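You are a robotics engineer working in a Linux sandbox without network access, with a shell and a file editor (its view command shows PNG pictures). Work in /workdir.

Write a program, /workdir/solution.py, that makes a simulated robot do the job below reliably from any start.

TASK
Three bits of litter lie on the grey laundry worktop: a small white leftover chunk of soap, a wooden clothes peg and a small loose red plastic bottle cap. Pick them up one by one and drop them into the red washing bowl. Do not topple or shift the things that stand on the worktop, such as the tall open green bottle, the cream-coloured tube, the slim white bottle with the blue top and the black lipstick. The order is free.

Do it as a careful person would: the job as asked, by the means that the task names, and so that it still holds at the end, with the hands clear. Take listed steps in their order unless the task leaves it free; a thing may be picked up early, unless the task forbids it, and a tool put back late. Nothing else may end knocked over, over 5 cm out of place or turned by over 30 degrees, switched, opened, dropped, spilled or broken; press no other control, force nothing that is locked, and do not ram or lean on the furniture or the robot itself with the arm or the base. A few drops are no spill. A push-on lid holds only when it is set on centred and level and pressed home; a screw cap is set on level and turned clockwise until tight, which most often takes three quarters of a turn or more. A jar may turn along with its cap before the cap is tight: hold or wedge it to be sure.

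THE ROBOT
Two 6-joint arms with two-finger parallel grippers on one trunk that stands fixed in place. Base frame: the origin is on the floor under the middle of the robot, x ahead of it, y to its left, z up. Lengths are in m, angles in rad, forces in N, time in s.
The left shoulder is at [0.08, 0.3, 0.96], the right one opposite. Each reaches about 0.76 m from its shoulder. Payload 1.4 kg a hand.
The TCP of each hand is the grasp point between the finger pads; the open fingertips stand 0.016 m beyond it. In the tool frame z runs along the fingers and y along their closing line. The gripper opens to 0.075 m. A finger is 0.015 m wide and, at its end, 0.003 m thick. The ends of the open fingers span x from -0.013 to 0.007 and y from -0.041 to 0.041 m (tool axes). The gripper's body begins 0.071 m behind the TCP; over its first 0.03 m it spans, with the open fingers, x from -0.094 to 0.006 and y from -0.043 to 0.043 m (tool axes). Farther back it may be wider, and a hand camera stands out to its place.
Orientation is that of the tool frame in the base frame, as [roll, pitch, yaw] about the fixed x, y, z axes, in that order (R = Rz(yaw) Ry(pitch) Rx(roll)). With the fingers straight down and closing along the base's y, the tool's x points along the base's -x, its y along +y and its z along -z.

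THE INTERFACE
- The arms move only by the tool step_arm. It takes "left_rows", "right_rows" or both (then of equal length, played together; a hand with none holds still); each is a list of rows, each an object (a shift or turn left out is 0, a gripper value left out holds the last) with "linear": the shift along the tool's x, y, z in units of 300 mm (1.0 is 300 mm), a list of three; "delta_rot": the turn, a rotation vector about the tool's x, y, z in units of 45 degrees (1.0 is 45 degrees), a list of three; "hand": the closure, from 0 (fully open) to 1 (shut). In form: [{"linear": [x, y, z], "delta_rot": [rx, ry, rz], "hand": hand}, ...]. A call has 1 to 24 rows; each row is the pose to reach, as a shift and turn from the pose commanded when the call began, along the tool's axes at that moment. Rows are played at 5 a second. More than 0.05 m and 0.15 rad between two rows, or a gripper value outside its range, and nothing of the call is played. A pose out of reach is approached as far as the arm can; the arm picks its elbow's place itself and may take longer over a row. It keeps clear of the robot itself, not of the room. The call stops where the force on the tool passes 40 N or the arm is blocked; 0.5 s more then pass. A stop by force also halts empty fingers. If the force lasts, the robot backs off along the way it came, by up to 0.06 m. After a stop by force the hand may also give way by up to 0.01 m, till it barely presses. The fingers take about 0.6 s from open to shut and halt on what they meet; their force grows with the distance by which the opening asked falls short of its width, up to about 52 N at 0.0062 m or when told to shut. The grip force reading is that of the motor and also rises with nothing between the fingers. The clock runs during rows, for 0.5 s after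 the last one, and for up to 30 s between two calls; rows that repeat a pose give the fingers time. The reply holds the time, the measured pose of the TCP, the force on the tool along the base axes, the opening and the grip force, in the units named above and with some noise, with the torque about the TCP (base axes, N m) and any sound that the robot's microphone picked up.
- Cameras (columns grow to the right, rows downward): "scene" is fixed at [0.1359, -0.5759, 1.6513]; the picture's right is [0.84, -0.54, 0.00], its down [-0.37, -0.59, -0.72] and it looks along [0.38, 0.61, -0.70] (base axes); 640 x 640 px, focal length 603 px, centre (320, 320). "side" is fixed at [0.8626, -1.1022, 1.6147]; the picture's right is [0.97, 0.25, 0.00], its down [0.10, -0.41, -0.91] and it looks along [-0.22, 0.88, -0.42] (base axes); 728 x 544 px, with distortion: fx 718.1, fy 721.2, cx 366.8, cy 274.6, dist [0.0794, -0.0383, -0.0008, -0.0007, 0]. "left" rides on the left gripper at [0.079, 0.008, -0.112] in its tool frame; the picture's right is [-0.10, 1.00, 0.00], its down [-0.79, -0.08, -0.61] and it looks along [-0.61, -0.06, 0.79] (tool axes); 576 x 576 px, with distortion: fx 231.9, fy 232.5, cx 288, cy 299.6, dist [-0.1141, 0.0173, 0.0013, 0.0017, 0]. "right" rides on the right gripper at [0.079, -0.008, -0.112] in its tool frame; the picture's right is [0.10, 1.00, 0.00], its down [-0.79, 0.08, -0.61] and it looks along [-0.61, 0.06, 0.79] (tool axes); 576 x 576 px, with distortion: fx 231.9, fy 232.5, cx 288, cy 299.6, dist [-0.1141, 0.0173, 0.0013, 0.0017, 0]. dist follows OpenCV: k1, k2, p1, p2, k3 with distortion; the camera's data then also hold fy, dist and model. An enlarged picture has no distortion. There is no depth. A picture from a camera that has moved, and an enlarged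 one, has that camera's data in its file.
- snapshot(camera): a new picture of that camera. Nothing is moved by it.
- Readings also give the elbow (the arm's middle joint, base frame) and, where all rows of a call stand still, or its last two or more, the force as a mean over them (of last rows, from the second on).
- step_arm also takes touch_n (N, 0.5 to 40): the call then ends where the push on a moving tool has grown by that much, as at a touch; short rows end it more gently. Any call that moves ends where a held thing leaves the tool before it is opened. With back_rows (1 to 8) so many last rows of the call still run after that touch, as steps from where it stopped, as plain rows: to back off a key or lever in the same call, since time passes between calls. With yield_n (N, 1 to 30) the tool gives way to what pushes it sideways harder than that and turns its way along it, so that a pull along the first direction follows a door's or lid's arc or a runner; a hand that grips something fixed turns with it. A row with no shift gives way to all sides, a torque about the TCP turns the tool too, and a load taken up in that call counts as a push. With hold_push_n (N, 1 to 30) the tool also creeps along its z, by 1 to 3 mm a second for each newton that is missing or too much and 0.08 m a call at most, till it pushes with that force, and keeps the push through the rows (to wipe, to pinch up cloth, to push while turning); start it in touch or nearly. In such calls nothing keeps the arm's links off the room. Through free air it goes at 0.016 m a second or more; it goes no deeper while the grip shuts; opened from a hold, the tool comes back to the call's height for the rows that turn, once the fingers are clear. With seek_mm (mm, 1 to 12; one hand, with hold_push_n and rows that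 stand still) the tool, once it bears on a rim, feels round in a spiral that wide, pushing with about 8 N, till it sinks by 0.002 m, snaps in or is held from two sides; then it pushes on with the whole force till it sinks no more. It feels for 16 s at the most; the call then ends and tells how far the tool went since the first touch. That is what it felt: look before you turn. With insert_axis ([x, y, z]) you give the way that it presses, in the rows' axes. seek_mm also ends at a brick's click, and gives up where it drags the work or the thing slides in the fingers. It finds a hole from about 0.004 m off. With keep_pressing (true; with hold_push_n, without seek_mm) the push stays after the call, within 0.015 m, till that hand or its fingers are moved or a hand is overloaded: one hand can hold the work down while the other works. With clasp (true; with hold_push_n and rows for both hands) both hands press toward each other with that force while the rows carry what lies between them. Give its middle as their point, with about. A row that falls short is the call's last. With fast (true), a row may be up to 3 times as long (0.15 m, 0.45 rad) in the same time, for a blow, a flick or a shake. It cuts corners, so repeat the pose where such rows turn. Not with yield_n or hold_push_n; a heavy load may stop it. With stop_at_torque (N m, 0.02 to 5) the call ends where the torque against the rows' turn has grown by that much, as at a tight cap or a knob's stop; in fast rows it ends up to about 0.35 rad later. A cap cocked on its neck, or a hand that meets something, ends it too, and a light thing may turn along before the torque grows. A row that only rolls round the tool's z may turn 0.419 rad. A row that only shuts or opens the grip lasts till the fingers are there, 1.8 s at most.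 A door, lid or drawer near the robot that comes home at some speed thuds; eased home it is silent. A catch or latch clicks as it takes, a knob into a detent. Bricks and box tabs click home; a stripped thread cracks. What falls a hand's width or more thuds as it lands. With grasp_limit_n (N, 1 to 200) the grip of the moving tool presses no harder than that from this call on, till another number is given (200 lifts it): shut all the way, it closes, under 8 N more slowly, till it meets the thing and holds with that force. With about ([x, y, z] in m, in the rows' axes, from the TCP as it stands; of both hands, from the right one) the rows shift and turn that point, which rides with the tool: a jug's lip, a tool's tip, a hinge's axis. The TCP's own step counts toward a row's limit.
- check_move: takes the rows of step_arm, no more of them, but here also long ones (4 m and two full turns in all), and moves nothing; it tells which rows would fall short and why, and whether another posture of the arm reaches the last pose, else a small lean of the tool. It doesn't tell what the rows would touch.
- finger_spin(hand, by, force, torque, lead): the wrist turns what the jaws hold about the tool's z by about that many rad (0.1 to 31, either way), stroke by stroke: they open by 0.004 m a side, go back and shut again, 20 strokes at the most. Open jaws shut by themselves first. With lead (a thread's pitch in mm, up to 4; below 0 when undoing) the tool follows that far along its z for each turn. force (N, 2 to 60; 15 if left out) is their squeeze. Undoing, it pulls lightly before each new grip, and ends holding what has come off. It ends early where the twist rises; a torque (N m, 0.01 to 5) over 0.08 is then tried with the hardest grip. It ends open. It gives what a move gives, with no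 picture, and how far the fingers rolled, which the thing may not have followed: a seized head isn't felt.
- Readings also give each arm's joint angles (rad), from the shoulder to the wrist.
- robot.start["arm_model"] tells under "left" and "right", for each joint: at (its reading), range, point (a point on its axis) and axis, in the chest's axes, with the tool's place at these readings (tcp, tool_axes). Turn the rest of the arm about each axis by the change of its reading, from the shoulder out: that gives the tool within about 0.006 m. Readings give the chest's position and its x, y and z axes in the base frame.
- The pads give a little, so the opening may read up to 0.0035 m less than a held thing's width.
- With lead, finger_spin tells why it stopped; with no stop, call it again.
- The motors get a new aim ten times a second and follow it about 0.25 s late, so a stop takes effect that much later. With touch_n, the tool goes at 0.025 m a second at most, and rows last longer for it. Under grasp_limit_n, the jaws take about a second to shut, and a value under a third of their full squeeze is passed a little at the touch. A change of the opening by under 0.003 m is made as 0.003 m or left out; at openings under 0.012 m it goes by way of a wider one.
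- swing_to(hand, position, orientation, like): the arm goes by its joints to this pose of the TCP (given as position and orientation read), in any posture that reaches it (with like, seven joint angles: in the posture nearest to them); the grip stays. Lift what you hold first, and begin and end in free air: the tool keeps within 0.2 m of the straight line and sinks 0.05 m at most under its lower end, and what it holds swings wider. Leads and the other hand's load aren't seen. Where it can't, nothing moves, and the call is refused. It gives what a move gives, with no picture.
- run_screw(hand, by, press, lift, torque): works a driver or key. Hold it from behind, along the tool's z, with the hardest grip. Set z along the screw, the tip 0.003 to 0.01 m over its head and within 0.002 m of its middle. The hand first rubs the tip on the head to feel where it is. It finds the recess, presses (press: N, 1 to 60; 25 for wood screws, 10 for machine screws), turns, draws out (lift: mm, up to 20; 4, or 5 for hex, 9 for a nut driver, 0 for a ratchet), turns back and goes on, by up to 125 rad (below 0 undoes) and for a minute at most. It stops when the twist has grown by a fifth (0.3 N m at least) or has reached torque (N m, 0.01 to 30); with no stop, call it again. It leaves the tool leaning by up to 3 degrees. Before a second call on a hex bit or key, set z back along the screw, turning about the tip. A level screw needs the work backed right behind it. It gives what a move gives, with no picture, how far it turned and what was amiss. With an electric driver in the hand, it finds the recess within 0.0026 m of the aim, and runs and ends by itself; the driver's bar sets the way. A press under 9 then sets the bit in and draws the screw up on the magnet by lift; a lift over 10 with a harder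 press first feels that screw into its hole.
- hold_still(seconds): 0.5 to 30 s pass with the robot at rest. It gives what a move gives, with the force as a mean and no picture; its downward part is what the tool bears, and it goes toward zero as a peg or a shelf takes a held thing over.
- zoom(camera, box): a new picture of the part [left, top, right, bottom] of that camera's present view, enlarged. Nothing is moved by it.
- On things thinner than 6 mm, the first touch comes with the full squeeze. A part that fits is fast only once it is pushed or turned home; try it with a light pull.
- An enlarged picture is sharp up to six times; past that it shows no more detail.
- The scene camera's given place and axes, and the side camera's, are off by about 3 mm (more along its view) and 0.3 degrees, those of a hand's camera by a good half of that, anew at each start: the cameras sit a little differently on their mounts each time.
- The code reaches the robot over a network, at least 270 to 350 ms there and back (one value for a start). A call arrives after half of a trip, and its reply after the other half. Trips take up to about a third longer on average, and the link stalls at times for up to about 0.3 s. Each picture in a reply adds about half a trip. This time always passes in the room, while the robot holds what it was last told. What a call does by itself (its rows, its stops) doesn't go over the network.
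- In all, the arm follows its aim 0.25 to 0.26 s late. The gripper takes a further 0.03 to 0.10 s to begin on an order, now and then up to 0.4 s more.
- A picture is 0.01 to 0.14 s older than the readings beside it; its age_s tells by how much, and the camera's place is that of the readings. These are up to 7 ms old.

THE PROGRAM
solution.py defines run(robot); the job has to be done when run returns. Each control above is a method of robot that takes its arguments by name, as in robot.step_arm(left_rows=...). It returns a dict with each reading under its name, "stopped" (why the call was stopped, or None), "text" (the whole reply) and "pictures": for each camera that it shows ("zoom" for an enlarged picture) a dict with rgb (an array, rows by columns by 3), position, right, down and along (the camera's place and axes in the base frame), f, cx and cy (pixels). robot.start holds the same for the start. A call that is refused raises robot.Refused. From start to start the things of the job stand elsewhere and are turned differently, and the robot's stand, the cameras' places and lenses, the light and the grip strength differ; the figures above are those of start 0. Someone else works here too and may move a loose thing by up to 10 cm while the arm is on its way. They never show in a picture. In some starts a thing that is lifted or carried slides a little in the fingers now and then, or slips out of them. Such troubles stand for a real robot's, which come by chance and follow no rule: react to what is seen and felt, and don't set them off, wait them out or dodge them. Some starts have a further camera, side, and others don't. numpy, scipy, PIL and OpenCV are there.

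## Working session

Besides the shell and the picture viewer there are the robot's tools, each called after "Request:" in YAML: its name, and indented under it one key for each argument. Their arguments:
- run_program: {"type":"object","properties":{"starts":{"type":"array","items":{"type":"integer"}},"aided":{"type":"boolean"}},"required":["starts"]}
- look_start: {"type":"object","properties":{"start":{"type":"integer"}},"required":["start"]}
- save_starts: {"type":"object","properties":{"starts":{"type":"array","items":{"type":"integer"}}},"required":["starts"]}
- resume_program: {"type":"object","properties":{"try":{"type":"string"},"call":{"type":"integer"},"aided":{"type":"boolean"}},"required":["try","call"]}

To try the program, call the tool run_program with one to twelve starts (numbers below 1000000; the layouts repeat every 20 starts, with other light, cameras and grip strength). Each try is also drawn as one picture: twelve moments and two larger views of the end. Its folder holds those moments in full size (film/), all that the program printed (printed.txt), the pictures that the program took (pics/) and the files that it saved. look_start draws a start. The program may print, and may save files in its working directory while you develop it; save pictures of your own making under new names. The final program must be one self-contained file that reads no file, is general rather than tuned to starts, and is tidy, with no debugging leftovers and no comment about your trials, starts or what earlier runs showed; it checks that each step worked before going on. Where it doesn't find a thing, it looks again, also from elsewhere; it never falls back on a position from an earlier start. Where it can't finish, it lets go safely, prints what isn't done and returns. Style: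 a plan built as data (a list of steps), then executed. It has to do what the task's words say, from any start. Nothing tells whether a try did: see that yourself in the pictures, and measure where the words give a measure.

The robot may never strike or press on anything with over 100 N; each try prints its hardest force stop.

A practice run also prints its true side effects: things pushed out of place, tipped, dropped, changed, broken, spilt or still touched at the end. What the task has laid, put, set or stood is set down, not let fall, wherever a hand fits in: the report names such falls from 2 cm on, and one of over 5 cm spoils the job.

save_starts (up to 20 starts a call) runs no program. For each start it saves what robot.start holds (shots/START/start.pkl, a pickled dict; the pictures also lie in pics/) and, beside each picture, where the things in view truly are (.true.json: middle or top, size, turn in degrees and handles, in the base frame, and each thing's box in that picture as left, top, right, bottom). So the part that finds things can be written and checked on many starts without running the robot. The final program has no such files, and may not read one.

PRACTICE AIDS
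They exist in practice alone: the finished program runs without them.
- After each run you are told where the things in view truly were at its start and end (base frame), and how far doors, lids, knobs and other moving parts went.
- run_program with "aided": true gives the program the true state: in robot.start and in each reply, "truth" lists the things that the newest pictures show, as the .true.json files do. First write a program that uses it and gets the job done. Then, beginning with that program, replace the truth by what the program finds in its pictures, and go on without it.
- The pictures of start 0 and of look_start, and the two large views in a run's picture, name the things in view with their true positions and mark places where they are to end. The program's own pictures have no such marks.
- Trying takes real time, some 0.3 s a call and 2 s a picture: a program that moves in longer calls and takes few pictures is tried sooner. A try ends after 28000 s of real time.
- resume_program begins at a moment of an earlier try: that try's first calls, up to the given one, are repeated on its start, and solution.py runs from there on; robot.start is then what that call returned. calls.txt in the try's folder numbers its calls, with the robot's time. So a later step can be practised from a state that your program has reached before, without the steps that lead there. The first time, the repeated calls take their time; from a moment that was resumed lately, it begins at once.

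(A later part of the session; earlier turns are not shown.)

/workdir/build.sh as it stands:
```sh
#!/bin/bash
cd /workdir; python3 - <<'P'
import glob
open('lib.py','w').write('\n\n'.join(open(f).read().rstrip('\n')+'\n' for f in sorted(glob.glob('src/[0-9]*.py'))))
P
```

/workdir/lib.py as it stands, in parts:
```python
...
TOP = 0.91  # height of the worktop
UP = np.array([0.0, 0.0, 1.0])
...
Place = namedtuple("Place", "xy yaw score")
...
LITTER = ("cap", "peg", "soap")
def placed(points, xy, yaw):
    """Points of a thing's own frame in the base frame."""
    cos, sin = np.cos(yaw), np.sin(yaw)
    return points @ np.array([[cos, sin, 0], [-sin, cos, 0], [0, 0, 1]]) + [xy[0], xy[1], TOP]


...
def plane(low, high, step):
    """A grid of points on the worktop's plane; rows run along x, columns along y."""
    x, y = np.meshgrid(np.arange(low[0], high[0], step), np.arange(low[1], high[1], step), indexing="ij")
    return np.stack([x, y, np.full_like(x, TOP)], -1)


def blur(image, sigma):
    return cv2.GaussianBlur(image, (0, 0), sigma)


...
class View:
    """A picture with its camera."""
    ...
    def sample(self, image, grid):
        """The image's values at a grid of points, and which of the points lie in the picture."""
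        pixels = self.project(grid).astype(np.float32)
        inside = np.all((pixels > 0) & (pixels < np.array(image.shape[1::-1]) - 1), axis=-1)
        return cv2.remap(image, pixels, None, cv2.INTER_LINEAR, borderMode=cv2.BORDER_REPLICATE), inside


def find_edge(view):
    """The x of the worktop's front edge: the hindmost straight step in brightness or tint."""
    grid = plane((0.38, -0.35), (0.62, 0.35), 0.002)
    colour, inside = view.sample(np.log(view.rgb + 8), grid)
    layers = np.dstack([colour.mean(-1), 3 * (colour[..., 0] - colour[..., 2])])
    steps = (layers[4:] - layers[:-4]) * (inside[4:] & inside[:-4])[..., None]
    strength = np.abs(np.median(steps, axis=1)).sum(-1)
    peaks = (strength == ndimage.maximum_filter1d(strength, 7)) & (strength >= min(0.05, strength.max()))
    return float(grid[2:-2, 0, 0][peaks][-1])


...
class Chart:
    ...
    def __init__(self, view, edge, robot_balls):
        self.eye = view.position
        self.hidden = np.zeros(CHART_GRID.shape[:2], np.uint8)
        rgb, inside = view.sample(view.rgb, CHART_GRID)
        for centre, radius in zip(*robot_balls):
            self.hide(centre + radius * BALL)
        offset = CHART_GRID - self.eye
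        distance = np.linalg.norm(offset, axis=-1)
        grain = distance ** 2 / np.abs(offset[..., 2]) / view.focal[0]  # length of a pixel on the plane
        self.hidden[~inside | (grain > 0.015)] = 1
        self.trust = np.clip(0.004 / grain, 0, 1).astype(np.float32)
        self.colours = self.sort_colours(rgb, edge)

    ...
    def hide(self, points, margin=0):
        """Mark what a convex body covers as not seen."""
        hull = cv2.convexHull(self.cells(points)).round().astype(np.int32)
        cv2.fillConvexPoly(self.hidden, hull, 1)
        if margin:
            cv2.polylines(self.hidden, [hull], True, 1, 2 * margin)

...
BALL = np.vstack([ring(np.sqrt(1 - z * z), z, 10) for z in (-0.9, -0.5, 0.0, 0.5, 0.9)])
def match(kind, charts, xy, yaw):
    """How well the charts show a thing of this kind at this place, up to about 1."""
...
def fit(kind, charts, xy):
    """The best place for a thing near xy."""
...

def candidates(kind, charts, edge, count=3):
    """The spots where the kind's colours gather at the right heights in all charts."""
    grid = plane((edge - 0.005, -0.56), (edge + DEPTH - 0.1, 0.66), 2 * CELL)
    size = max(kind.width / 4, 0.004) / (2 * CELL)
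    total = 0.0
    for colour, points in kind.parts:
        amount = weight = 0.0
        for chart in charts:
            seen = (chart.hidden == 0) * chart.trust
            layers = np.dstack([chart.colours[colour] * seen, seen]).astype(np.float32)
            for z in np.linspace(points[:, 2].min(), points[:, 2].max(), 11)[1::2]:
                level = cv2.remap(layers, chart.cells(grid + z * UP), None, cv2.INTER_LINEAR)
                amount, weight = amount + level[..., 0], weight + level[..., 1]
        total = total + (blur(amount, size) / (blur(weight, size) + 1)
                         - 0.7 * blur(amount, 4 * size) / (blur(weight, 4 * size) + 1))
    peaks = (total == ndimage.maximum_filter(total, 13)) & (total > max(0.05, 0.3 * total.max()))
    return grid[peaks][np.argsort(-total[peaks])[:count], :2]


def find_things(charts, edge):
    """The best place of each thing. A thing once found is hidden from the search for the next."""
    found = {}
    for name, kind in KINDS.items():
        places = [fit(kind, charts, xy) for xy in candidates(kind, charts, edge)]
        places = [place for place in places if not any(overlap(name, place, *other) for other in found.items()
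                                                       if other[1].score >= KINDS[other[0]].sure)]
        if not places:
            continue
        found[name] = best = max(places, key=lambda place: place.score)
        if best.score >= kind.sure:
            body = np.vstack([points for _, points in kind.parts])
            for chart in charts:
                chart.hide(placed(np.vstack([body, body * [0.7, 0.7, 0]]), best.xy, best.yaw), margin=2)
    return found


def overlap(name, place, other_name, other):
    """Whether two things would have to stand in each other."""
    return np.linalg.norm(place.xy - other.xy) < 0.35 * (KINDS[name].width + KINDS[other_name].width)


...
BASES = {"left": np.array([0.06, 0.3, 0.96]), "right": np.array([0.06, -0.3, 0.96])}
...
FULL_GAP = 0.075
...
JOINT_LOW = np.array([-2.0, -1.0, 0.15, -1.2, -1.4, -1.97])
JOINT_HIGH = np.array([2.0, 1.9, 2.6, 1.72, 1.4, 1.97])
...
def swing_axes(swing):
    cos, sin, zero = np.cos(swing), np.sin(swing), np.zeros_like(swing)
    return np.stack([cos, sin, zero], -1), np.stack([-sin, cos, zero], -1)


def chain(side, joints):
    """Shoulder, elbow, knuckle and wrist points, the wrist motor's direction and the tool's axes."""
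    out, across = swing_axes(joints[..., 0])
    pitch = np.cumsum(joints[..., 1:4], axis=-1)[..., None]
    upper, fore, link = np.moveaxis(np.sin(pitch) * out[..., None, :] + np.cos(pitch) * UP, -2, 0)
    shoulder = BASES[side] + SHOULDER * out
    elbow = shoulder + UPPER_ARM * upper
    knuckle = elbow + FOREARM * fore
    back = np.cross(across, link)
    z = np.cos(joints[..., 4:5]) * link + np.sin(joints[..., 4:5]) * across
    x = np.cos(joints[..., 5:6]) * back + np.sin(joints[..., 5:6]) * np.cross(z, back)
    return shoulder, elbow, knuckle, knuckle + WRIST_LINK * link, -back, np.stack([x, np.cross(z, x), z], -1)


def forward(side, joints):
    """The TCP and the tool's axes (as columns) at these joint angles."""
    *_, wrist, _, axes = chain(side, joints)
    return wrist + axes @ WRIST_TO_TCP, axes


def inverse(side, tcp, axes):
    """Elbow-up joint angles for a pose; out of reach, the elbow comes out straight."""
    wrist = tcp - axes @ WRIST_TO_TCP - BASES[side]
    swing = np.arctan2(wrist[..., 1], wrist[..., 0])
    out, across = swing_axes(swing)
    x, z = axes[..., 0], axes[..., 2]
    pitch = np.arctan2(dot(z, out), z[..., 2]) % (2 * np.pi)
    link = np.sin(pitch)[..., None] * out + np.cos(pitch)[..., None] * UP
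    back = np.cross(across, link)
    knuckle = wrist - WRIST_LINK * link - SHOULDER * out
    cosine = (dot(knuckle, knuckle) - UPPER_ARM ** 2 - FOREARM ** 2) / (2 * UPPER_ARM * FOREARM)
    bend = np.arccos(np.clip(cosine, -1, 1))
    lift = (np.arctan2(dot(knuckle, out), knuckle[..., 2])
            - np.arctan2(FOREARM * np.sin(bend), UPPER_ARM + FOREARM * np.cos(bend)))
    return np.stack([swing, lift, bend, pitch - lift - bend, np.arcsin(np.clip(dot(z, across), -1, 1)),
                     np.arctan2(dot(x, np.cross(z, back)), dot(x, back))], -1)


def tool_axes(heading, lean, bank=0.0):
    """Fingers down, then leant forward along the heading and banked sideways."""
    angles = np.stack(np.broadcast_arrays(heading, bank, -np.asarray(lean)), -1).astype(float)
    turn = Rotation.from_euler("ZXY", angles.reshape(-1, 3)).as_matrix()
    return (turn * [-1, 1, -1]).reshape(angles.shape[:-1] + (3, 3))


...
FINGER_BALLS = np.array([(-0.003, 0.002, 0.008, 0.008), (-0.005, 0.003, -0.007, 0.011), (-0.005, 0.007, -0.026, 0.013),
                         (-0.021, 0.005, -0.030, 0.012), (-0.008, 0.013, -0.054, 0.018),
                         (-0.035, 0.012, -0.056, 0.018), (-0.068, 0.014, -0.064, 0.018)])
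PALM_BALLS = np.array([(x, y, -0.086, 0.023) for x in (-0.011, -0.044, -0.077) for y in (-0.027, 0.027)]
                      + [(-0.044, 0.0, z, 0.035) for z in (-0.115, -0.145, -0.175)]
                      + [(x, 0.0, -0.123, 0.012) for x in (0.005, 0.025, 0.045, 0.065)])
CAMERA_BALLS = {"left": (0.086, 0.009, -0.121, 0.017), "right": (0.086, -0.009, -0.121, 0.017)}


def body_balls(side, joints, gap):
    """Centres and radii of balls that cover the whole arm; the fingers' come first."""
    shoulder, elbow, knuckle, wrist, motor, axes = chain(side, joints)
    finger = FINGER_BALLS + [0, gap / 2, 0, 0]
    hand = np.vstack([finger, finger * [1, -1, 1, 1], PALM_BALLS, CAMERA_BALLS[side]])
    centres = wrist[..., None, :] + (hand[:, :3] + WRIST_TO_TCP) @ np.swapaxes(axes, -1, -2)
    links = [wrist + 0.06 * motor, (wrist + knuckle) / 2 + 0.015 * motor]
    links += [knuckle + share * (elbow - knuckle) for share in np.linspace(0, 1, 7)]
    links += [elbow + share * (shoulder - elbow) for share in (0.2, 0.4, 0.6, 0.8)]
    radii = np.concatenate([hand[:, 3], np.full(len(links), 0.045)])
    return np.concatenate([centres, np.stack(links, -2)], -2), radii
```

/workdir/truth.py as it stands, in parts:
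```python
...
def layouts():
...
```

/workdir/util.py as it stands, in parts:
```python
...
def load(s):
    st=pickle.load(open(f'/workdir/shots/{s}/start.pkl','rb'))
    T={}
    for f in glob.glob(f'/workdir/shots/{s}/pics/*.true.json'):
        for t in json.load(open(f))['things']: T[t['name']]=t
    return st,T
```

View /tmp/a.png

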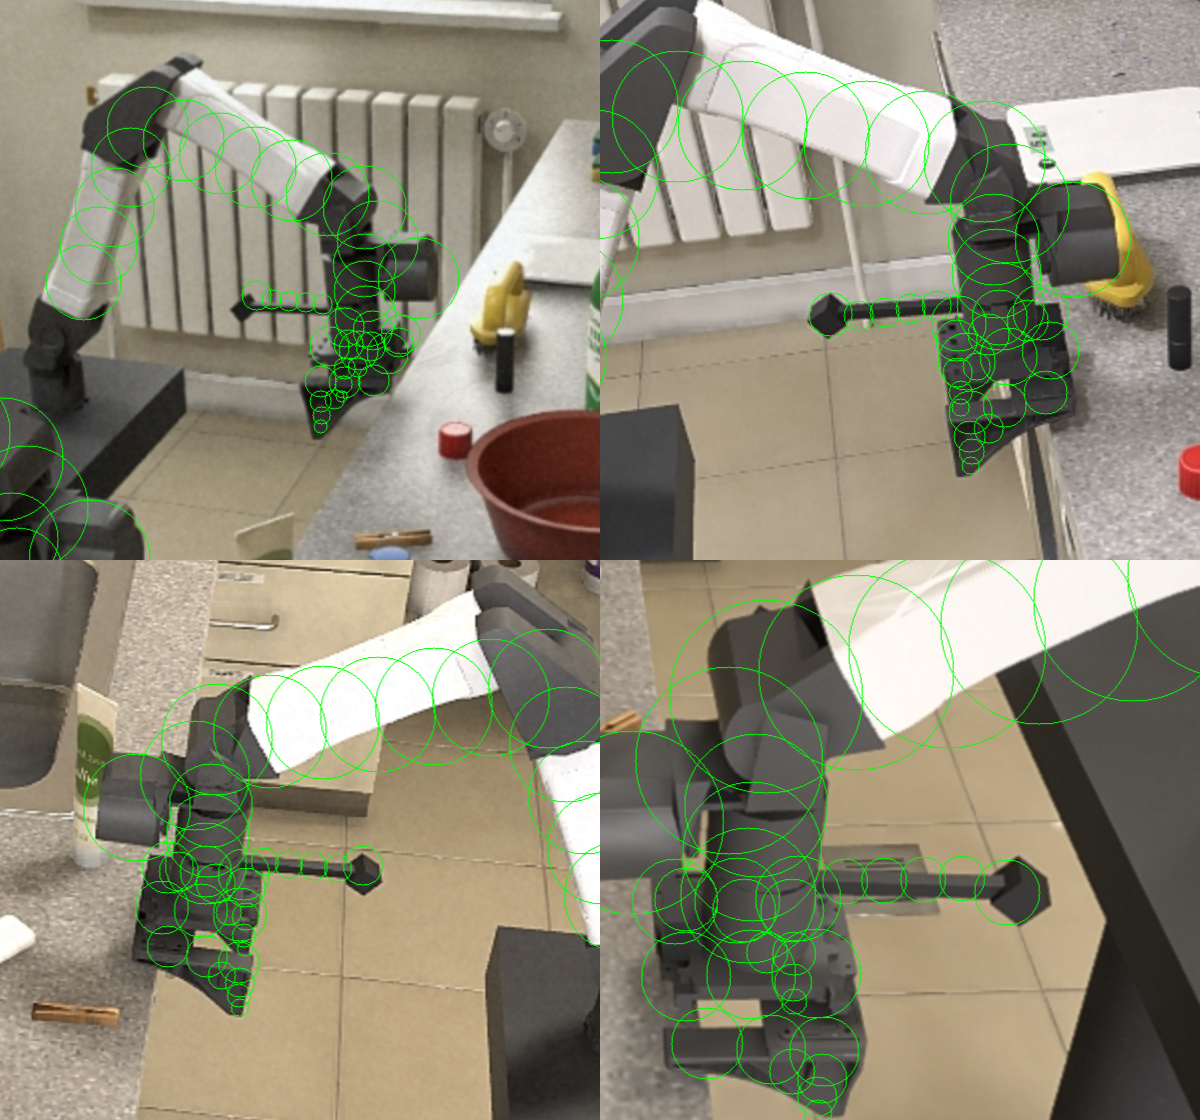

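```bash
cd /workdir; python3 - <<'E'
import re
p='src/30_views.py'; s=open(p).read()
s=s.replace("strength >= min(0.05, strength.max()))","strength >= 0.6 * strength.max())")
s+='''

def speckle(view, grid):
    """The worktop's fine pattern as this view shows it on the grid, evened out in contrast."""
    grey, inside = view.sample(view.grey, grid)
    band = blur(grey, 0.8) - blur(grey, 3.0)
    return band / np.sqrt(blur(band * band, 4) + 0.3) * inside, inside


def match_patches(view, reference, edge, reach, step):
    """Spots of the worktop in the view, how far off each lies in the reference, and how alike they are."""
    half, slack = 12, int(reach / step) + 1
    wide = half + slack
    span = 2.0 * (view.position[2] - TOP) + 0.05
    low = np.maximum(view.position[:2] - span, (edge, -0.5))
    high = np.minimum(view.position[:2] + span, (edge + 0.35, 0.5))
    grid = plane(low - slack * step, np.maximum(high, low + step) + slack * step, step)
    (own, usable), (theirs, _) = speckle(view, grid), speckle(reference, grid)
    usable &= np.linalg.norm(grid[..., :2] - view.position[:2], axis=-1) < span
    usable = cv2.erode(usable.astype(np.uint8), np.ones((2 * half + 1,) * 2))
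    spots, shifts, scores = [], [], []
    for i in range(wide, own.shape[0] - wide, half):
        for j in range(wide, own.shape[1] - wide, half):
            if not usable[i, j]:
                continue
            score = cv2.matchTemplate(theirs[i - wide:i + wide + 1, j - wide:j + wide + 1],
                                      own[i - half:i + half + 1, j - half:j + half + 1], cv2.TM_CCOEFF_NORMED)
            _, best, _, (b, a) = cv2.minMaxLoc(score)
            if best > 0.35 and 0 < a < 2 * slack and 0 < b < 2 * slack:
                before, after = score[[a - 1, a], [b, b - 1]], score[[a + 1, a], [b, b + 1]]
                peak = [a, b] + 0.5 * (before - after) / (before + after - 2 * best - 1e-6)
                spots.append(grid[i, j])
                shifts.append((peak - slack) * step)
                scores.append(best)
    return np.array(spots), np.array(shifts), np.array(scores)


def pose_change(rays, shifts, scores, doubt, tolerance):
    """The camera's turn and shift that explain most patch shifts, and the patches that agree."""
    slide = np.concatenate([np.tile(np.eye(2), (len(rays), 1, 1)), -rays[:, :2, None] / rays[:, 2:, None]], -1)
    effect = np.concatenate([slide @ np.cross(np.eye(3), rays[:, None]).transpose(0, 2, 1), slide], -1)
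    prior = np.diag((0.5 * tolerance / np.repeat(doubt, 3)) ** 2)

    def solve(picks):
        a = effect[picks].reshape(len(picks), -1, 6).transpose(0, 2, 1)
        changes = np.linalg.solve(a @ a.transpose(0, 2, 1) + prior, a @ shifts[picks].reshape(len(picks), -1, 1))[..., 0]
        return changes, np.linalg.norm(np.einsum("nij,mj->mni", effect, changes) - shifts, axis=-1) < tolerance

    weights = (scores - 0.3) ** 2
    changes, agree = solve(np.random.default_rng(0).choice(len(rays), (3000, 3), p=weights / weights.sum()))
    best = np.argmax(agree @ weights)
    change, agree = changes[best], agree[best]
    for _ in range(3):
        if agree.any():
            (change,), (agree,) = solve(np.flatnonzero(agree)[None])
    return change, agree


def register(view, reference, edge, doubt):
    """Correct the view's camera so that its worktop lies on the reference's; False if they don't match.

    doubt is how far the camera may be off, as an angle and a length.
    """
    given = view.position, view.axes
    height = view.position[2] - TOP
    step = np.clip(height / 150, 0.001, 0.0022)
    first = 2 * doubt[1] + 3.3 * doubt[0] * height
    for reach, tolerance in ((first, 2.0), (0.004 + 0.12 * first, 1.0), (0.004, 0.7)):
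        spots, shifts, scores = match_patches(view, reference, edge, reach, step)
        if len(spots) < 10:
            break
        change, agree = pose_change(spots - view.position, shifts, scores, doubt, tolerance * step)
        view.axes = Rotation.from_rotvec(change[:3]).as_matrix() @ view.axes
        view.position = view.position + change[3:]
    else:
        if agree.sum() >= 10 and np.sum(scores[agree] > 0.6) >= 8:
            return True
    view.position, view.axes = given
    return False
'''
open(p,'w').write(s)
p='src/50_kin.py'; s=open(p).read()
s=s.replace('def chain(side,','def chain(base,').replace('BASES[side]','base').replace('def forward(side,','def forward(base,').replace('chain(side,','chain(base,').replace('def inverse(side,','def inverse(base,')
s=s.replace("(-0.035, 0.012, -0.056, 0.018), (-0.068, 0.014, -0.064, 0.018)])","(-0.035, 0.012, -0.056, 0.018), (-0.06, 0.014, -0.064, 0.017), (-0.082, 0.014, -0.067, 0.015)])")
s=s.replace('''+ [(-0.044, 0.0, z, 0.035) for z in (-0.115, -0.145, -0.175)]
                      + [(x, 0.0, -0.123, 0.012) for x in (0.005, 0.025, 0.045, 0.065)])
CAMERA_BALLS = {"left": (0.086, 0.009, -0.121, 0.017), "right": (0.086, -0.009, -0.121, 0.017)}
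''','''+ [(-0.044, 0.0, z, 0.035) for z in (-0.115, -0.145, -0.175)])
CAMERA_BALLS = np.array([(x, 0.0, -0.123, 0.012) for x in (0.005, 0.025, 0.045, 0.065)]
                        + [(0.086, y, -0.121, 0.017) for y in (-0.009, 0.009)])
FINGERS = 2 * len(FINGER_BALLS)
FINGERTIP = np.array([(x, y, 0.016) for x in (-0.01, 0.007) for y in (-1, 1)])  # y in half openings
''').replace('def body_balls(side,','def body_balls(base,').replace('CAMERA_BALLS[side]','CAMERA_BALLS')
open(p,'w').write(s)
p='src/40_chart.py'; s=open(p).read()
s=s.replace('''            self.hide(centre + radius * BALL)''','''            if centre[2] - radius < self.eye[2]:
                self.hide(centre + radius * BALL)''')
a=s.index('def find_things'); b=s.index('def overlap')
s=s[:a]+'''def find_things(charts, edge, names, near=None):
    """The things that the charts show for sure; with near, only about where each was before.

    A thing once found is hidden from the search for the next.
    """
    found = {}
    for name in (name for name in KINDS if name in names):
        kind = KINDS[name]
        places = [fit(kind, charts, xy) for xy in candidates(kind, charts, edge, near and near[name].xy)]
        places = [place for place in places if place.score >= kind.sure
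                  and not any(overlap(name, place, *other) for other in found.items())]
        if places:
            found[name] = max(places, key=lambda place: place.score)
        place = found.get(name, near and near[name])
        if place:
            body = np.vstack([points for _, points in kind.parts])
            for chart in charts:
                chart.hide(placed(np.vstack([body, body * [0.7, 0.7, 0]]), place.xy, place.yaw), margin=2)
    return found


'''+s[b:]
s=s.replace("def candidates(kind, charts, edge, count=3):","def candidates(kind, charts, edge, around=None, count=3):")
s=s.replace("    peaks = (total == ndimage","    if around is not None:\n        total = total * (np.linalg.norm(grid[..., :2] - around, axis=-1) < 0.14)\n    peaks = (total == ndimage")
open(p,'w').write(s)
E
cat > src/60_arm.py <<'E'
# --------------------------------------------------------------------------- moving an arm

class Setback(Exception):
    """A step did not work; the robot should draw back and look again."""


def turn_between(a, b):
    """The rotation vector, in the base frame, that takes axes a to axes b."""
    return Rotation.from_matrix(b @ np.swapaxes(a, -1, -2)).as_rotvec()


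class Arm:
    """One arm: its readings, the pose last commanded, and how far the readings are off the truth."""

    def __init__(self, robot, side):
        self.robot, self.side = robot, side
        self.sign = 1 if side == "left" else -1
        self.read(robot.start)
        self.aim = self.reading
        camera = View(robot.start["pictures"][side])
        tcp, axes = self.reading
        self.mount = axes.T @ (camera.position - tcp), axes.T @ camera.axes
        self.error = np.zeros(9)  # six joint offsets and a shift of the base
        self.doubt = np.diag([0.05] * 6 + [0.006] * 3) ** 2

    def read(self, reply):
        axes = Rotation.from_euler("xyz", reply[self.side + "_orientation"]).as_matrix()
        self.reading = np.array(reply[self.side + "_position"]), axes
        self.gap = reply[self.side + "_finger_gap"]

    @property
    def base(self):
        return BASES[self.side] + self.error[6:]

    @property
    def joints(self):
        return inverse(BASES[self.side], *self.reading) + self.error[:6]

    @property
    def pose(self):
        return forward(self.base, self.joints)

    def solve(self, tcp, axes):
        return inverse(self.base, tcp, axes)

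    def allows(self, joints):
        read = joints - self.error[:6]
        return np.all((read >= JOINT_LOW) & (read <= JOINT_HIGH), axis=-1) & (joints[..., 2] > 0.08)

    def balls(self):
        return body_balls(self.base, self.joints, self.gap)

    def view(self):
        """A picture of the hand's camera, placed where the hand is believed to be."""
        view = View(self.robot.snapshot(camera=self.side)["pictures"][self.side])
        self.reading = self.tool_of(view)
        tcp, axes = self.pose
        view.position, view.axes = tcp + axes @ self.mount[0], axes @ self.mount[1]
        return view

    def tool_of(self, view):
        axes = view.axes @ self.mount[1].T
        return view.position - axes @ self.mount[0], axes

    def learn(self, view):
        """Update the error estimate (a Kalman filter) from a view whose camera has been corrected."""
        true_tcp, true_axes = self.tool_of(view)
        read = inverse(BASES[self.side], *self.reading)

        def miss(error):
            tcp, axes = forward(BASES[self.side] + error[6:], read + error[:6])
            return np.concatenate([true_tcp - tcp, turn_between(axes, true_axes)])

        self.doubt = self.doubt + np.diag([0.006] * 6 + [0.0015] * 3) ** 2
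        noise = np.diag([0.0005] * 3 + [0.003] * 3) ** 2
        before = self.error
        for _ in range(2):
            slope = np.column_stack([miss(self.error) - miss(self.error + nudge) for nudge in np.eye(9) * 1e-5]) / 1e-5
            gain = self.doubt @ slope.T @ np.linalg.inv(slope @ self.doubt @ slope.T + noise)
            self.error = before + gain @ (miss(self.error) + slope @ (self.error - before))
        self.doubt = (np.eye(9) - gain @ slope) @ self.doubt

    def play(self, tcps, axes, opening=None, **options):
        """Command a run of poses, given as they would read."""
        for first in range(0, len(tcps), 24):
            part = np.s_[first:first + 24]
            origin, frame = self.aim
            rows = [{"linear": ((tcp - origin) @ frame / 0.3).tolist(),
                     "delta_rot": (turn_between(frame, turned) @ frame / (np.pi / 4)).tolist()}
                    for tcp, turned in zip(tcps[part], axes[part])]
            if opening is not None:
                for row in rows:
                    row["hand"] = float(np.clip(1 - opening / FULL_GAP, 0, 1))
            reply = self.robot.step_arm(**{self.side + "_rows": rows}, **options)
            self.read(reply)
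            self.aim = tcps[part][-1], axes[part][-1]
            if reply["stopped"] or "out of reach" in reply["text"]:
                self.aim = self.reading
            if reply["stopped"]:
                raise Setback(reply["stopped"])

    def follow(self, path, speed=0.15, keep_lag=False, opening=None):
        """Go along a path of joint angles, starting and ending gently.

        The soft joints lag behind the command. With keep_lag the present lag is allowed for all
        along, which lands a short move more exactly.
        """
        tcps, axes = forward(BASES[self.side], path - self.error[:6])
        strides = np.maximum(np.linalg.norm(np.diff(tcps, axis=0), axis=1),
                             0.28 * np.linalg.norm(turn_between(axes[:-1], axes[1:]), axis=1))
        way = np.concatenate([[0], np.cumsum(strides + 1e-9)])
        shares = np.linspace(0, 1, int(np.ceil(way[-1] / (0.2 * speed) * 1.25)) + 3)[1:]
        eased = (shares + (3 - 2 * shares) * shares ** 2) / 2
        joints = np.column_stack([np.interp(eased * way[-1], way, column) for column in path.T])
        lead, twist = self.aim[0] - tcps[0], turn_between(axes[0], self.aim[1])
        kept = np.ones_like(shares) if keep_lag else 1 - shares
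        tcps, axes = forward(BASES[self.side], joints - self.error[:6])
        self.play(tcps + np.outer(kept, lead), Rotation.from_rotvec(np.outer(kept, twist)).as_matrix() @ axes, opening)

    def line(self, tcp, axes):
        """The path of a straight move from here to a pose."""
        start, frame = self.pose
        shares = np.linspace(0, 1, 9)[:, None]
        turned = Rotation.from_rotvec(shares * turn_between(frame, axes)).as_matrix() @ frame
        return self.solve(start + shares * (tcp - start), turned)

    def shift(self, tcp, axes, speed=0.06):
        """A short straight move."""
        self.follow(self.line(tcp, axes), speed, keep_lag=True)

    def set_fingers(self, opening, **options):
        self.play([self.aim[0]] * 2, [self.aim[1]] * 2, opening, **options)
E
cat > src/70_plan.py <<'E'
# --------------------------------------------------------------------------- choosing poses and paths

Grasp = namedtuple("Grasp", "cost arm tcp axes width opening")
HOVER = 0.085  # how far back along the fingers an approach begins
BOWL_WALL = np.array([[0.083, 0.0], [0.113, 0.079]])  # its foot and its rim, as radius and height


def distances(name, place, points):
    """How far points are from a thing."""
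    kind = KINDS[name]
    dx, dy, z = points[..., 0] - place.xy[0], points[..., 1] - place.xy[1], points[..., 2] - TOP
    if name == "bowl":
        offset = np.stack([np.hypot(dx, dy), z], -1) - BOWL_WALL[0]
        wall = BOWL_WALL[1] - BOWL_WALL[0]
        nearest = np.clip(offset @ wall / (wall @ wall), 0, 1)[..., None] * wall
        return np.linalg.norm(offset - nearest, axis=-1) - 0.004
    if kind.length == kind.width:
        beside = np.hypot(dx, dy) - kind.width / 2
    else:
        along = np.abs(dx * np.cos(place.yaw) + dy * np.sin(place.yaw)) - kind.length / 2
        across = np.abs(dy * np.cos(place.yaw) - dx * np.sin(place.yaw)) - kind.width / 2
        beside = box_distance(along, across)
    return box_distance(beside, z - kind.height)


def box_distance(a, b):
    """The signed distance from a corner's inside, given the distances from its two faces."""
    return np.hypot(np.maximum(a, 0), np.maximum(b, 0)) + np.minimum(np.maximum(a, b), 0)


class Room:
    """What is known of the worktop, for telling how much room an arm has."""

    def __init__(self, edge, things, without=None):
        self.edge = edge
        self.things = {name: place for name, place in things.items() if name != without}

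    def spare(self, centres, radii, on_worktop=False):
        """The least room that a set of balls has beyond the safety margins; below 0 is too near."""
        over = box_distance(self.edge - 0.015 - centres[..., 0], centres[..., 2] - TOP) - radii
        spare = 2 * (over[..., FINGERS:].min(-1) - 0.004) if on_worktop else over.min(-1) - 0.004
        for name, place in self.things.items():
            margin = 0.002 if name in LITTER else 0.005 if name == "bowl" else 0.01
            spare = np.minimum(spare, (distances(name, place, centres) - radii).min(-1) - margin)
        return spare

    def around(self, arm, joints, gap, load=None, on_worktop=False):
        """The spare room of an arm at these joint angles; load holds the balls of what it carries."""
        centres, radii = body_balls(arm.base, joints, gap)
        spare = self.spare(centres, radii, on_worktop)
        if load is not None and not on_worktop:
            tcp, axes = forward(arm.base, joints)
            spare = np.minimum(spare, self.spare(tcp[..., None, :] + load[:, :3] @ np.swapaxes(axes, -1, -2), load[:, 3]))
        return spare


def crowding(spare):
    """The cost of having little room."""
    return 6 * np.exp(-np.clip(spare, -0.03, 1) / 0.008)


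def straining(arm, joints):
    """The cost of being near a joint's end."""
    read = joints - arm.error[:6]
    return np.exp(-np.clip(np.minimum(read - JOINT_LOW, JOINT_HIGH - read), 0, 1) / 0.08).sum(-1)


def combinations(*ranges):
    return [values.ravel() for values in np.meshgrid(*ranges)]


def grasp_pose(name, place, heading, lean, bank, slide, opening):
    """The pose with the fingertips just over the worktop and the thing between the pads."""
    kind = KINDS[name]
    axes = tool_axes(heading, lean, bank)
    sink = np.max(-(axes[..., 2, :] @ FINGERTIP.T * [1, 1, 1, 1] * 0
                    + axes[..., 2, 0, None] * FINGERTIP[:, 0] + axes[..., 2, 2, None] * FINGERTIP[:, 2]), axis=-1)
    sink = sink + np.abs(axes[..., 2, 1]) * (opening / 2 + 0.002)
    height = sink + 0.1 * (kind.height - 0.01)
    contact = axes[..., 2] * ((0.55 * kind.height - height) / axes[..., 2, 2])[..., None]
    tcp = -contact - np.asarray(slide)[..., None] * swing_axes(np.asarray(heading))[0] + [*place.xy, 0]
    tcp[..., 2] = TOP + height
    return tcp, axes


def find_grasps(arm, room, name, place):
    """The arm's ways to take a thing, the best first."""
    kind = KINDS[name]
    quarters = np.arange(0, 4, 1 / 9) if kind.round else np.arange(0, 4, 1 if kind.length < 0.065 else 2)
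    skews = [0] if kind.round else np.arange(-30, 31, 5) if kind.width < 0.02 else np.arange(-15, 16, 5)
    quarter, skew, lean, bank, slide = combinations(
        quarters, np.radians(skews), np.radians(np.arange(-16, 53, 4)), np.radians(np.arange(-15, 16, 3)),
        [0] if kind.round else [0, 0.006, 0.012, 0.018])
    endwise = (quarter % 2 == 1) & (not kind.round)
    width, depth = np.where(endwise, kind.length, kind.width), np.where(endwise, kind.width, kind.length)
    span = width / np.cos(skew) + 0.025 * np.abs(np.tan(skew))
    opening = np.minimum(span + 0.026, FULL_GAP)
    tcp, axes = grasp_pose(name, place, place.yaw + quarter * np.pi / 2 + skew, lean, bank, slide, opening)
    low, high = arm.solve(tcp, axes), arm.solve(tcp - HOVER * axes[..., 2], axes)
    cost = ((skew / 0.17) ** 2 + (bank / 0.09) ** 2 + ((lean - 0.35) / 0.45) ** 2 + 1.5 * endwise
            + (slide / depth / 0.2) ** 2 + 1.5 * straining(arm, low) + straining(arm, high))
    usable = np.flatnonzero(arm.allows(low) & arm.allows(high) & (opening - span > 0.009) & (slide < 0.31 * depth))
    usable = usable[np.argsort(cost[usable])]
    usable = np.concatenate([usable[:600], usable[600::1 + len(usable) // 2500]])
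    spare = np.full(len(cost), np.inf)
    for gap in np.unique(opening[usable]):
        part = usable[opening[usable] == gap]
        for back in (0, 0.3, 0.65, 1):
            joints = arm.solve(tcp[part] - back * HOVER * axes[part, :, 2], axes[part])
            spare[part] = np.minimum(spare[part], room.around(arm, joints, gap, on_worktop=True) + 0.005 * back)
    cost = cost + crowding(spare)
    usable = usable[spare[usable] > 0]
    return [Grasp(cost[i], arm, tcp[i], axes[i], width[i], opening[i]) for i in usable[np.argsort(cost[usable])][:40]]


def load_balls(name, place, tcp, axes):
    """Balls that cover a thing held from this pose, in the tool frame; the first is at its middle."""
    kind = KINDS[name]
    radius = 0.6 * kind.height + 0.002
    x, y = max(kind.length / 2 - 0.8 * radius, 0), max(kind.width / 2 - 0.8 * radius, 0)
    points = np.array([(i * x, j * y, kind.height / 2) for i in (0, -1, 1) for j in (0, -1, 1)])
    return np.column_stack([(placed(points, place.xy, place.yaw) - tcp) @ axes, np.full(len(points), radius)])


def find_drop(arm, room, load, opening):
    """The cost and the joint angles of the best pose for letting a load fall into the bowl, or None."""
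    bowl = room.things["bowl"].xy
    bearing = np.arctan2(*(bowl - arm.base[:2])[::-1])
    short, aside, height, lean, turn = combinations(
        [0.0, 0.015, 0.03, 0.04, 0.05, 0.06, 0.07], [-0.025, 0, 0.025], np.arange(0.03, 0.15, 0.01),
        np.radians(np.arange(24, 97, 4)), [-0.3, 0, 0.3])
    out, across = swing_axes(bearing)
    middle = [*bowl, TOP] - np.outer(short, out) + np.outer(aside, across) + np.outer(height, UP)
    axes = tool_axes(bearing + turn, lean)
    tcp = middle - axes @ load[0, :3]
    joints = arm.solve(tcp, axes)
    spread = np.linalg.norm((tcp[:, None] + load[:, :3] @ np.swapaxes(axes, -1, -2))[..., :2] - bowl, axis=-1).max(-1)
    usable = arm.allows(joints) & (np.hypot(short, aside) <= 0.0701) & (spread < 0.102)
    if not usable.any():
        return None
    joints = joints[usable]
    spare = room.around(arm, joints, opening, load)
    cost = ((np.hypot(short, aside) / 0.04) ** 2 + (height / 0.075) ** 2 + (turn / 0.4) ** 2 + (lean / 1.2) ** 2)[usable]
    cost = np.where(spare > 0, cost + crowding(spare - 0.004) + straining(arm, joints), np.inf)
    return (cost.min(), joints[cost.argmin()]) if np.isfinite(cost.min()) else None


def find_route(arm, room, goal, gap, load=None, start=None):
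    """A smooth path of joint angles to the goal with room to spare, or None.

    Bends are tried at random and the best are kept and varied. A load is kept over the worktop.
    """
    start = arm.joints if start is None else start
    shares = np.linspace(0, 1, 31)[:, None]
    straight = start + shares * (goal - start)
    waves = np.sin(np.pi * shares * [1, 2, 3])
    ends = room.around(arm, straight[[0, -1]], gap, load)
    least = np.minimum(np.minimum(ends[0] - 0.002 + 0.1 * shares[:, 0], ends[1] - 0.002 + 0.1 * shares[::-1, 0]), 0)
    front = min(room.edge + 0.06, *forward(arm.base, straight[[0, -1]])[0][:, 0])
    bounds = np.minimum(JOINT_LOW + arm.error[:6], start), np.maximum(JOINT_HIGH + arm.error[:6], start)

    def judge(bends):
        paths = np.clip(straight + waves @ bends, *bounds)
        spare = room.around(arm, paths, gap, load)
        tcps, _ = forward(arm.base, paths)
        cost = (np.linalg.norm(np.diff(paths, axis=1), axis=-1).sum(-1) + crowding(spare - 0.012).mean(-1)
                + 4 * np.linalg.norm(np.diff(tcps, axis=1), axis=-1).sum(-1) + 20 * np.maximum(least - spare, 0).max(-1))
        cost += 30 * np.maximum(0.82 + 0.04 - tcps[..., 2], 0).max(-1)
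        if load is not None:
            cost += 60 * np.maximum(front - tcps[..., 0], 0).max(-1)
        clear = np.all(spare >= least, axis=-1)
        return paths, cost + 5 * ~clear, clear

    rng = np.random.default_rng(0)
    best, scatter = np.zeros((1, 3, 6)), np.ones((3, 6)) * [[0.25], [0.12], [0.06]]
    for _ in range(9):
        bends = np.concatenate([best, best.mean(0)[None], best.mean(0) + scatter * rng.normal(size=(90, 3, 6))])
        paths, cost, clear = judge(bends)
        order = np.argsort(cost)
        best = bends[order[:10]]
        scatter = 0.5 * scatter + 0.4 * best.std(0)
    return paths[order[0]] if clear[order[0]] else None
E
python3 - <<'E'
p='/workdir/src/70_plan.py'; s=open(p).read()
a=s.index("    sink = np.max(-(axes"); b=s.index("    height = sink")
s=s[:a]+"    sink = np.max(-axes[..., 2, :] @ FINGERTIP.T, axis=-1) + np.abs(axes[..., 2, 1]) * (opening / 2 + 0.002)\n"+s[b:]
s=s.replace("0.82 + 0.04","0.86")
open(p,'w').write(s)
p='/workdir/src/50_kin.py'; s=open(p).read()
s=s.replace("np.array([(x, y, 0.016) for x in (-0.01, 0.007) for y in (-1, 1)])  # y in half openings","np.array([(-0.01, 0.0, 0.016), (0.007, 0.0, 0.016)])  # its two corners")
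open(p,'w').write(s)
E
./build.sh
cat > t_plan.py <<'E'
from lib import *; from truth import *; import time
L=layouts()
class Fake: pass
def world(l):
    T=L[l]; th={n:Place(np.array(T[m]['centre'][:2]),np.radians(T[m]['yaw']),1) for n,m in NAMES.items() if m in T}
    return T['scrubbing brush']['centre'][0]-0.088,th
def desc(ax):
    y=ax[:,1]; h=np.arctan2(y[1],y[0])-np.pi/2; b=np.arcsin(y[2]); M=Rotation.from_euler('ZX',[h,b]).as_matrix().T@ax
    return 'h%4.0f l%3.0f b%3.0f'%tuple(np.degrees([h,np.arctan2(M[0,2],-M[2,2]),b]))
if __name__=='__main__':
  r=Fake(); r.start=load(1)[0]; arms=[Arm(r,s) for s in BASES]
  for l in range(20):
    edge,th=world(l); line='%2d'%l; t0=time.time()
    for n in LITTER:
        room=Room(edge,th,n); opts=[]
        for a in arms:
            G=find_grasps(a,room,n,th[n])
            if not G: continue
            g=G[0]; ld=load_balls(n,th[n],g.tcp,g.axes); d=find_drop(a,room,ld,g.opening)
            if d: opts.append((g.cost+0.5*d[0],g,d,ld))
        if not opts: line+=' %s NONE'%n; continue
        c,g,d,ld=min(opts,key=lambda o:o[0]); a=g.arm; hov=a.solve(g.tcp-HOVER*g.axes[:,2],g.axes); look=a.solve(np.array([0.45,0.2*a.sign,1.16]),tool_axes(-0.15*a.sign,0.63))
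        p1=find_route(a,Room(edge,th),hov,g.opening,start=look); p2=find_route(a,room,d[1],g.width,ld,start=a.solve(g.tcp-0.05*g.axes[:,2],g.axes))
        tcp,ax=forward(a.base,d[1]); sp=lambda p,*k:'--' if p is None else '%2.0f'%(1000*room.around(a,p,*k).min())
        line+=' |%s %s c%.1f %s w%2.0f D z%3.0f r%2.0f %s sp %s %s'%(n[0],a.side[0],g.cost,desc(g.axes),g.width*1000,1000*((tcp+ax@ld[0,:3])[2]-TOP),1000*np.linalg.norm((tcp+ax@ld[0,:3])[:2]-th['bowl'].xy),desc(ax)[6:10],sp(p1,g.opening),sp(p2,g.width,ld))
        del th[n]
    print(line,'%.0fs'%(time.time()-t0))
E
python3 t_plan.py
```

```text
 0 |c l c0.1 h -30 l 28 b  0 w36 D z 80 r15 l 64 sp 77 20 |p r c0.4 h  23 l 32 b -0 w12 D z100 r15 l 76 sp 68 24 |s r c0.3 h  19 l 32 b  0 w40 D z110 r30 l 76 sp 33 30 4s
 1 |c l c0.3 h -20 l 32 b  0 w36 D z110 r30 l 76 sp 74 31 |p r c0.5 h  69 l 36 b  0 w12 D z120 r50 l 84 sp 52 28 |s r c2.6 h  65 l 48 b  0 w40 D z120 r50 l 84 sp 58 24 3s
 2 |c l c0.2 h  -0 l 28 b  0 w36 D z 80 r15 l 60 sp 72 24 |p l c0.1 h -31 l 24 b  0 w12 D z 80 r15 l 60 sp 77 30 |s l c1.2 h -87 l 44 b -0 w40 D z 80 r15 l 60 sp 63 28 3s
 3 |c l c0.1 h -30 l 28 b  0 w36 D z 90 r15 l 68 sp 77 21 |p r c0.1 h  41 l 28 b  0 w12 D z100 r15 l 72 sp 75 30 |s r c0.3 h  -1 l 32 b  0 w40 D z100 r15 l 72 sp 73 27 3s
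 4 |c l c0.1 h -30 l 28 b  0 w36 D z 90 r15 l 64 sp 77 25 |p l c0.3 h -64 l 32 b  0 w12 D z 80 r15 l 60 sp 72 30 |s r c2.6 h -12 l 44 b  0 w62 D z110 r30 l 80 sp 63 25 3s
 5 |c l c1.7 h  30 l 36 b -3 w36 D z110 r30 l 76 sp 66 29 |p l c0.2 h -15 l 32 b  0 w12 D z100 r15 l 76 sp 72 24 |s r c0.1 h  27 l 24 b  0 w40 D z120 r50 l 84 sp 78 28 3s
 6 |c l c0.1 h -30 l 28 b  0 w36 D z 90 r15 l 68 sp 77 21 |p r c0.1 h  -7 l 24 b  0 w12 D z100 r15 l 72 sp 77 29 |s r c0.1 h  32 l 28 b  0 w40 D z100 r15 l 72 sp 76 26 3s
 7 |c l c0.3 h -20 l 32 b  0 w36 D z110 r30 l 80 sp 74 27 |p l c0.4 h -56 l 36 b  0 w12 D z100 r30 l 76 sp 69 22 |s r c1.7 h   6 l 28 b  0 w62 D z100 r15 l 76 sp 76 23 3s
 8 |c l c0.1 h -30 l 28 b  0 w36 D z100 r30 l 68 sp 77 30 |p r c1.0 h  50 l 40 b -0 w12 D z 90 r15 l 68 sp 66 24 |s r c7.3 h  -2 l 52 b -9 w40 D z100 r15 l 68 sp 51 23 3s
 9 |c r c0.9 h  30 l 44 b  0 w36 D z 90 r15 l 64 sp 64 24 |p l c1.0 h -73 l 44 b  0 w12 D z110 r15 l 80 sp 62 26 |s r c2.3 h   3 l 44 b  3 w40 D z 90 r15 l 60 sp 43 28 4s
10 |c l c0.1 h -30 l 28 b  0 w36 D z 80 r15 l 60 sp 77 24 |p l c1.1 h  32 l 40 b  0 w12 D z 80 r15 l 60 sp 66 31 |s l c1.2 h -39 l 48 b -0 w40 D z 80 r15 l 60 sp 58 26 4s
11 |c l c0.1 h -30 l 28 b  0 w36 D z 90 r15 l 68 sp 77 21 |p l c0.2 h -47 l 28 b  0 w12 D z 90 r15 l 68 sp 75 27 |s l c0.9 h -54 l 44 b  0 w40 D z 90 r15 l 68 sp 63 27 4s
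12 |c l c0.3 h -30 l 32 b  0 w36 D z110 r30 l 80 sp 74 27 |p r c0.3 h  81 l 32 b  0 w12 D z100 r15 l 76 sp 72 24 |s r c1.6 h  28 l 28 b  0 w62 D z100 r15 l 76 sp 76 23 4s
13 |c l c0.2 h  -0 l 28 b  0 w36 D z 90 r15 l 68 sp 77 21 |p r c0.5 h  56 l 36 b  0 w12 D z100 r15 l 72 sp 69 30 |s r c2.5 h -55 l 48 b  0 w40 D z100 r15 l 72 sp 58 26 4s
14 |c l c0.3 h -20 l 32 b  0 w36 D z120 r30 l 84 sp 74 27 |p l c0.2 h -52 l 32 b -0 w12 D z110 r30 l 80 sp 72 26 |s r c2.4 h  -6 l 44 b  3 w40 D z110 r15 l 80 sp 59 25 3s
15 |c l c0.1 h -30 l 28 b  0 w36 D z 80 r15 l 64 sp 77 20 |p r c0.1 h  35 l 24 b  0 w12 D z100 r15 l 76 sp 77 24 |s r c4.8 h  -5 l 20 b -6 w40 D z100 r15 l 76 sp 10 19 3s
16 |c l c0.2 h -30 l 28 b  0 w36 D z110 r30 l 76 sp 77 31 |p r c0.0 h   3 l 24 b  0 w12 D z 80 r15 l 64 sp 77 24 |s r c1.9 h -41 l 36 b  0 w62 D z 90 r15 l 64 sp 69 29 3s
17 |c l c0.1 h -30 l 28 b  0 w36 D z100 r30 l 68 sp 77 30 |p r c0.2 h  50 l 28 b  0 w12 D z100 r15 l 72 sp 75 30 |s r c0.1 h  34 l 28 b  0 w40 D z100 r15 l 72 sp 76 26 3s
18 |c l c0.3 h -20 l 32 b  0 w36 D z100 r30 l 72 sp 74 26 |p l c0.4 h -47 l 32 b  0 w12 D z100 r15 l 76 sp 72 24 |s r c2.0 h  -8 l 48 b  3 w40 D z110 r50 l 84 sp 58 18 3s
19 |c l c0.4 h -10 l 36 b  0 w36 D z110 r30 l 80 sp 71 27 |p l c0.5 h   3 l 36 b  0 w12 D z110 r15 l 80 sp 69 26 |s l c1.7 h -17 l 48 b  0 w40 D z110 r30 l 76 sp 58 26 3s
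```

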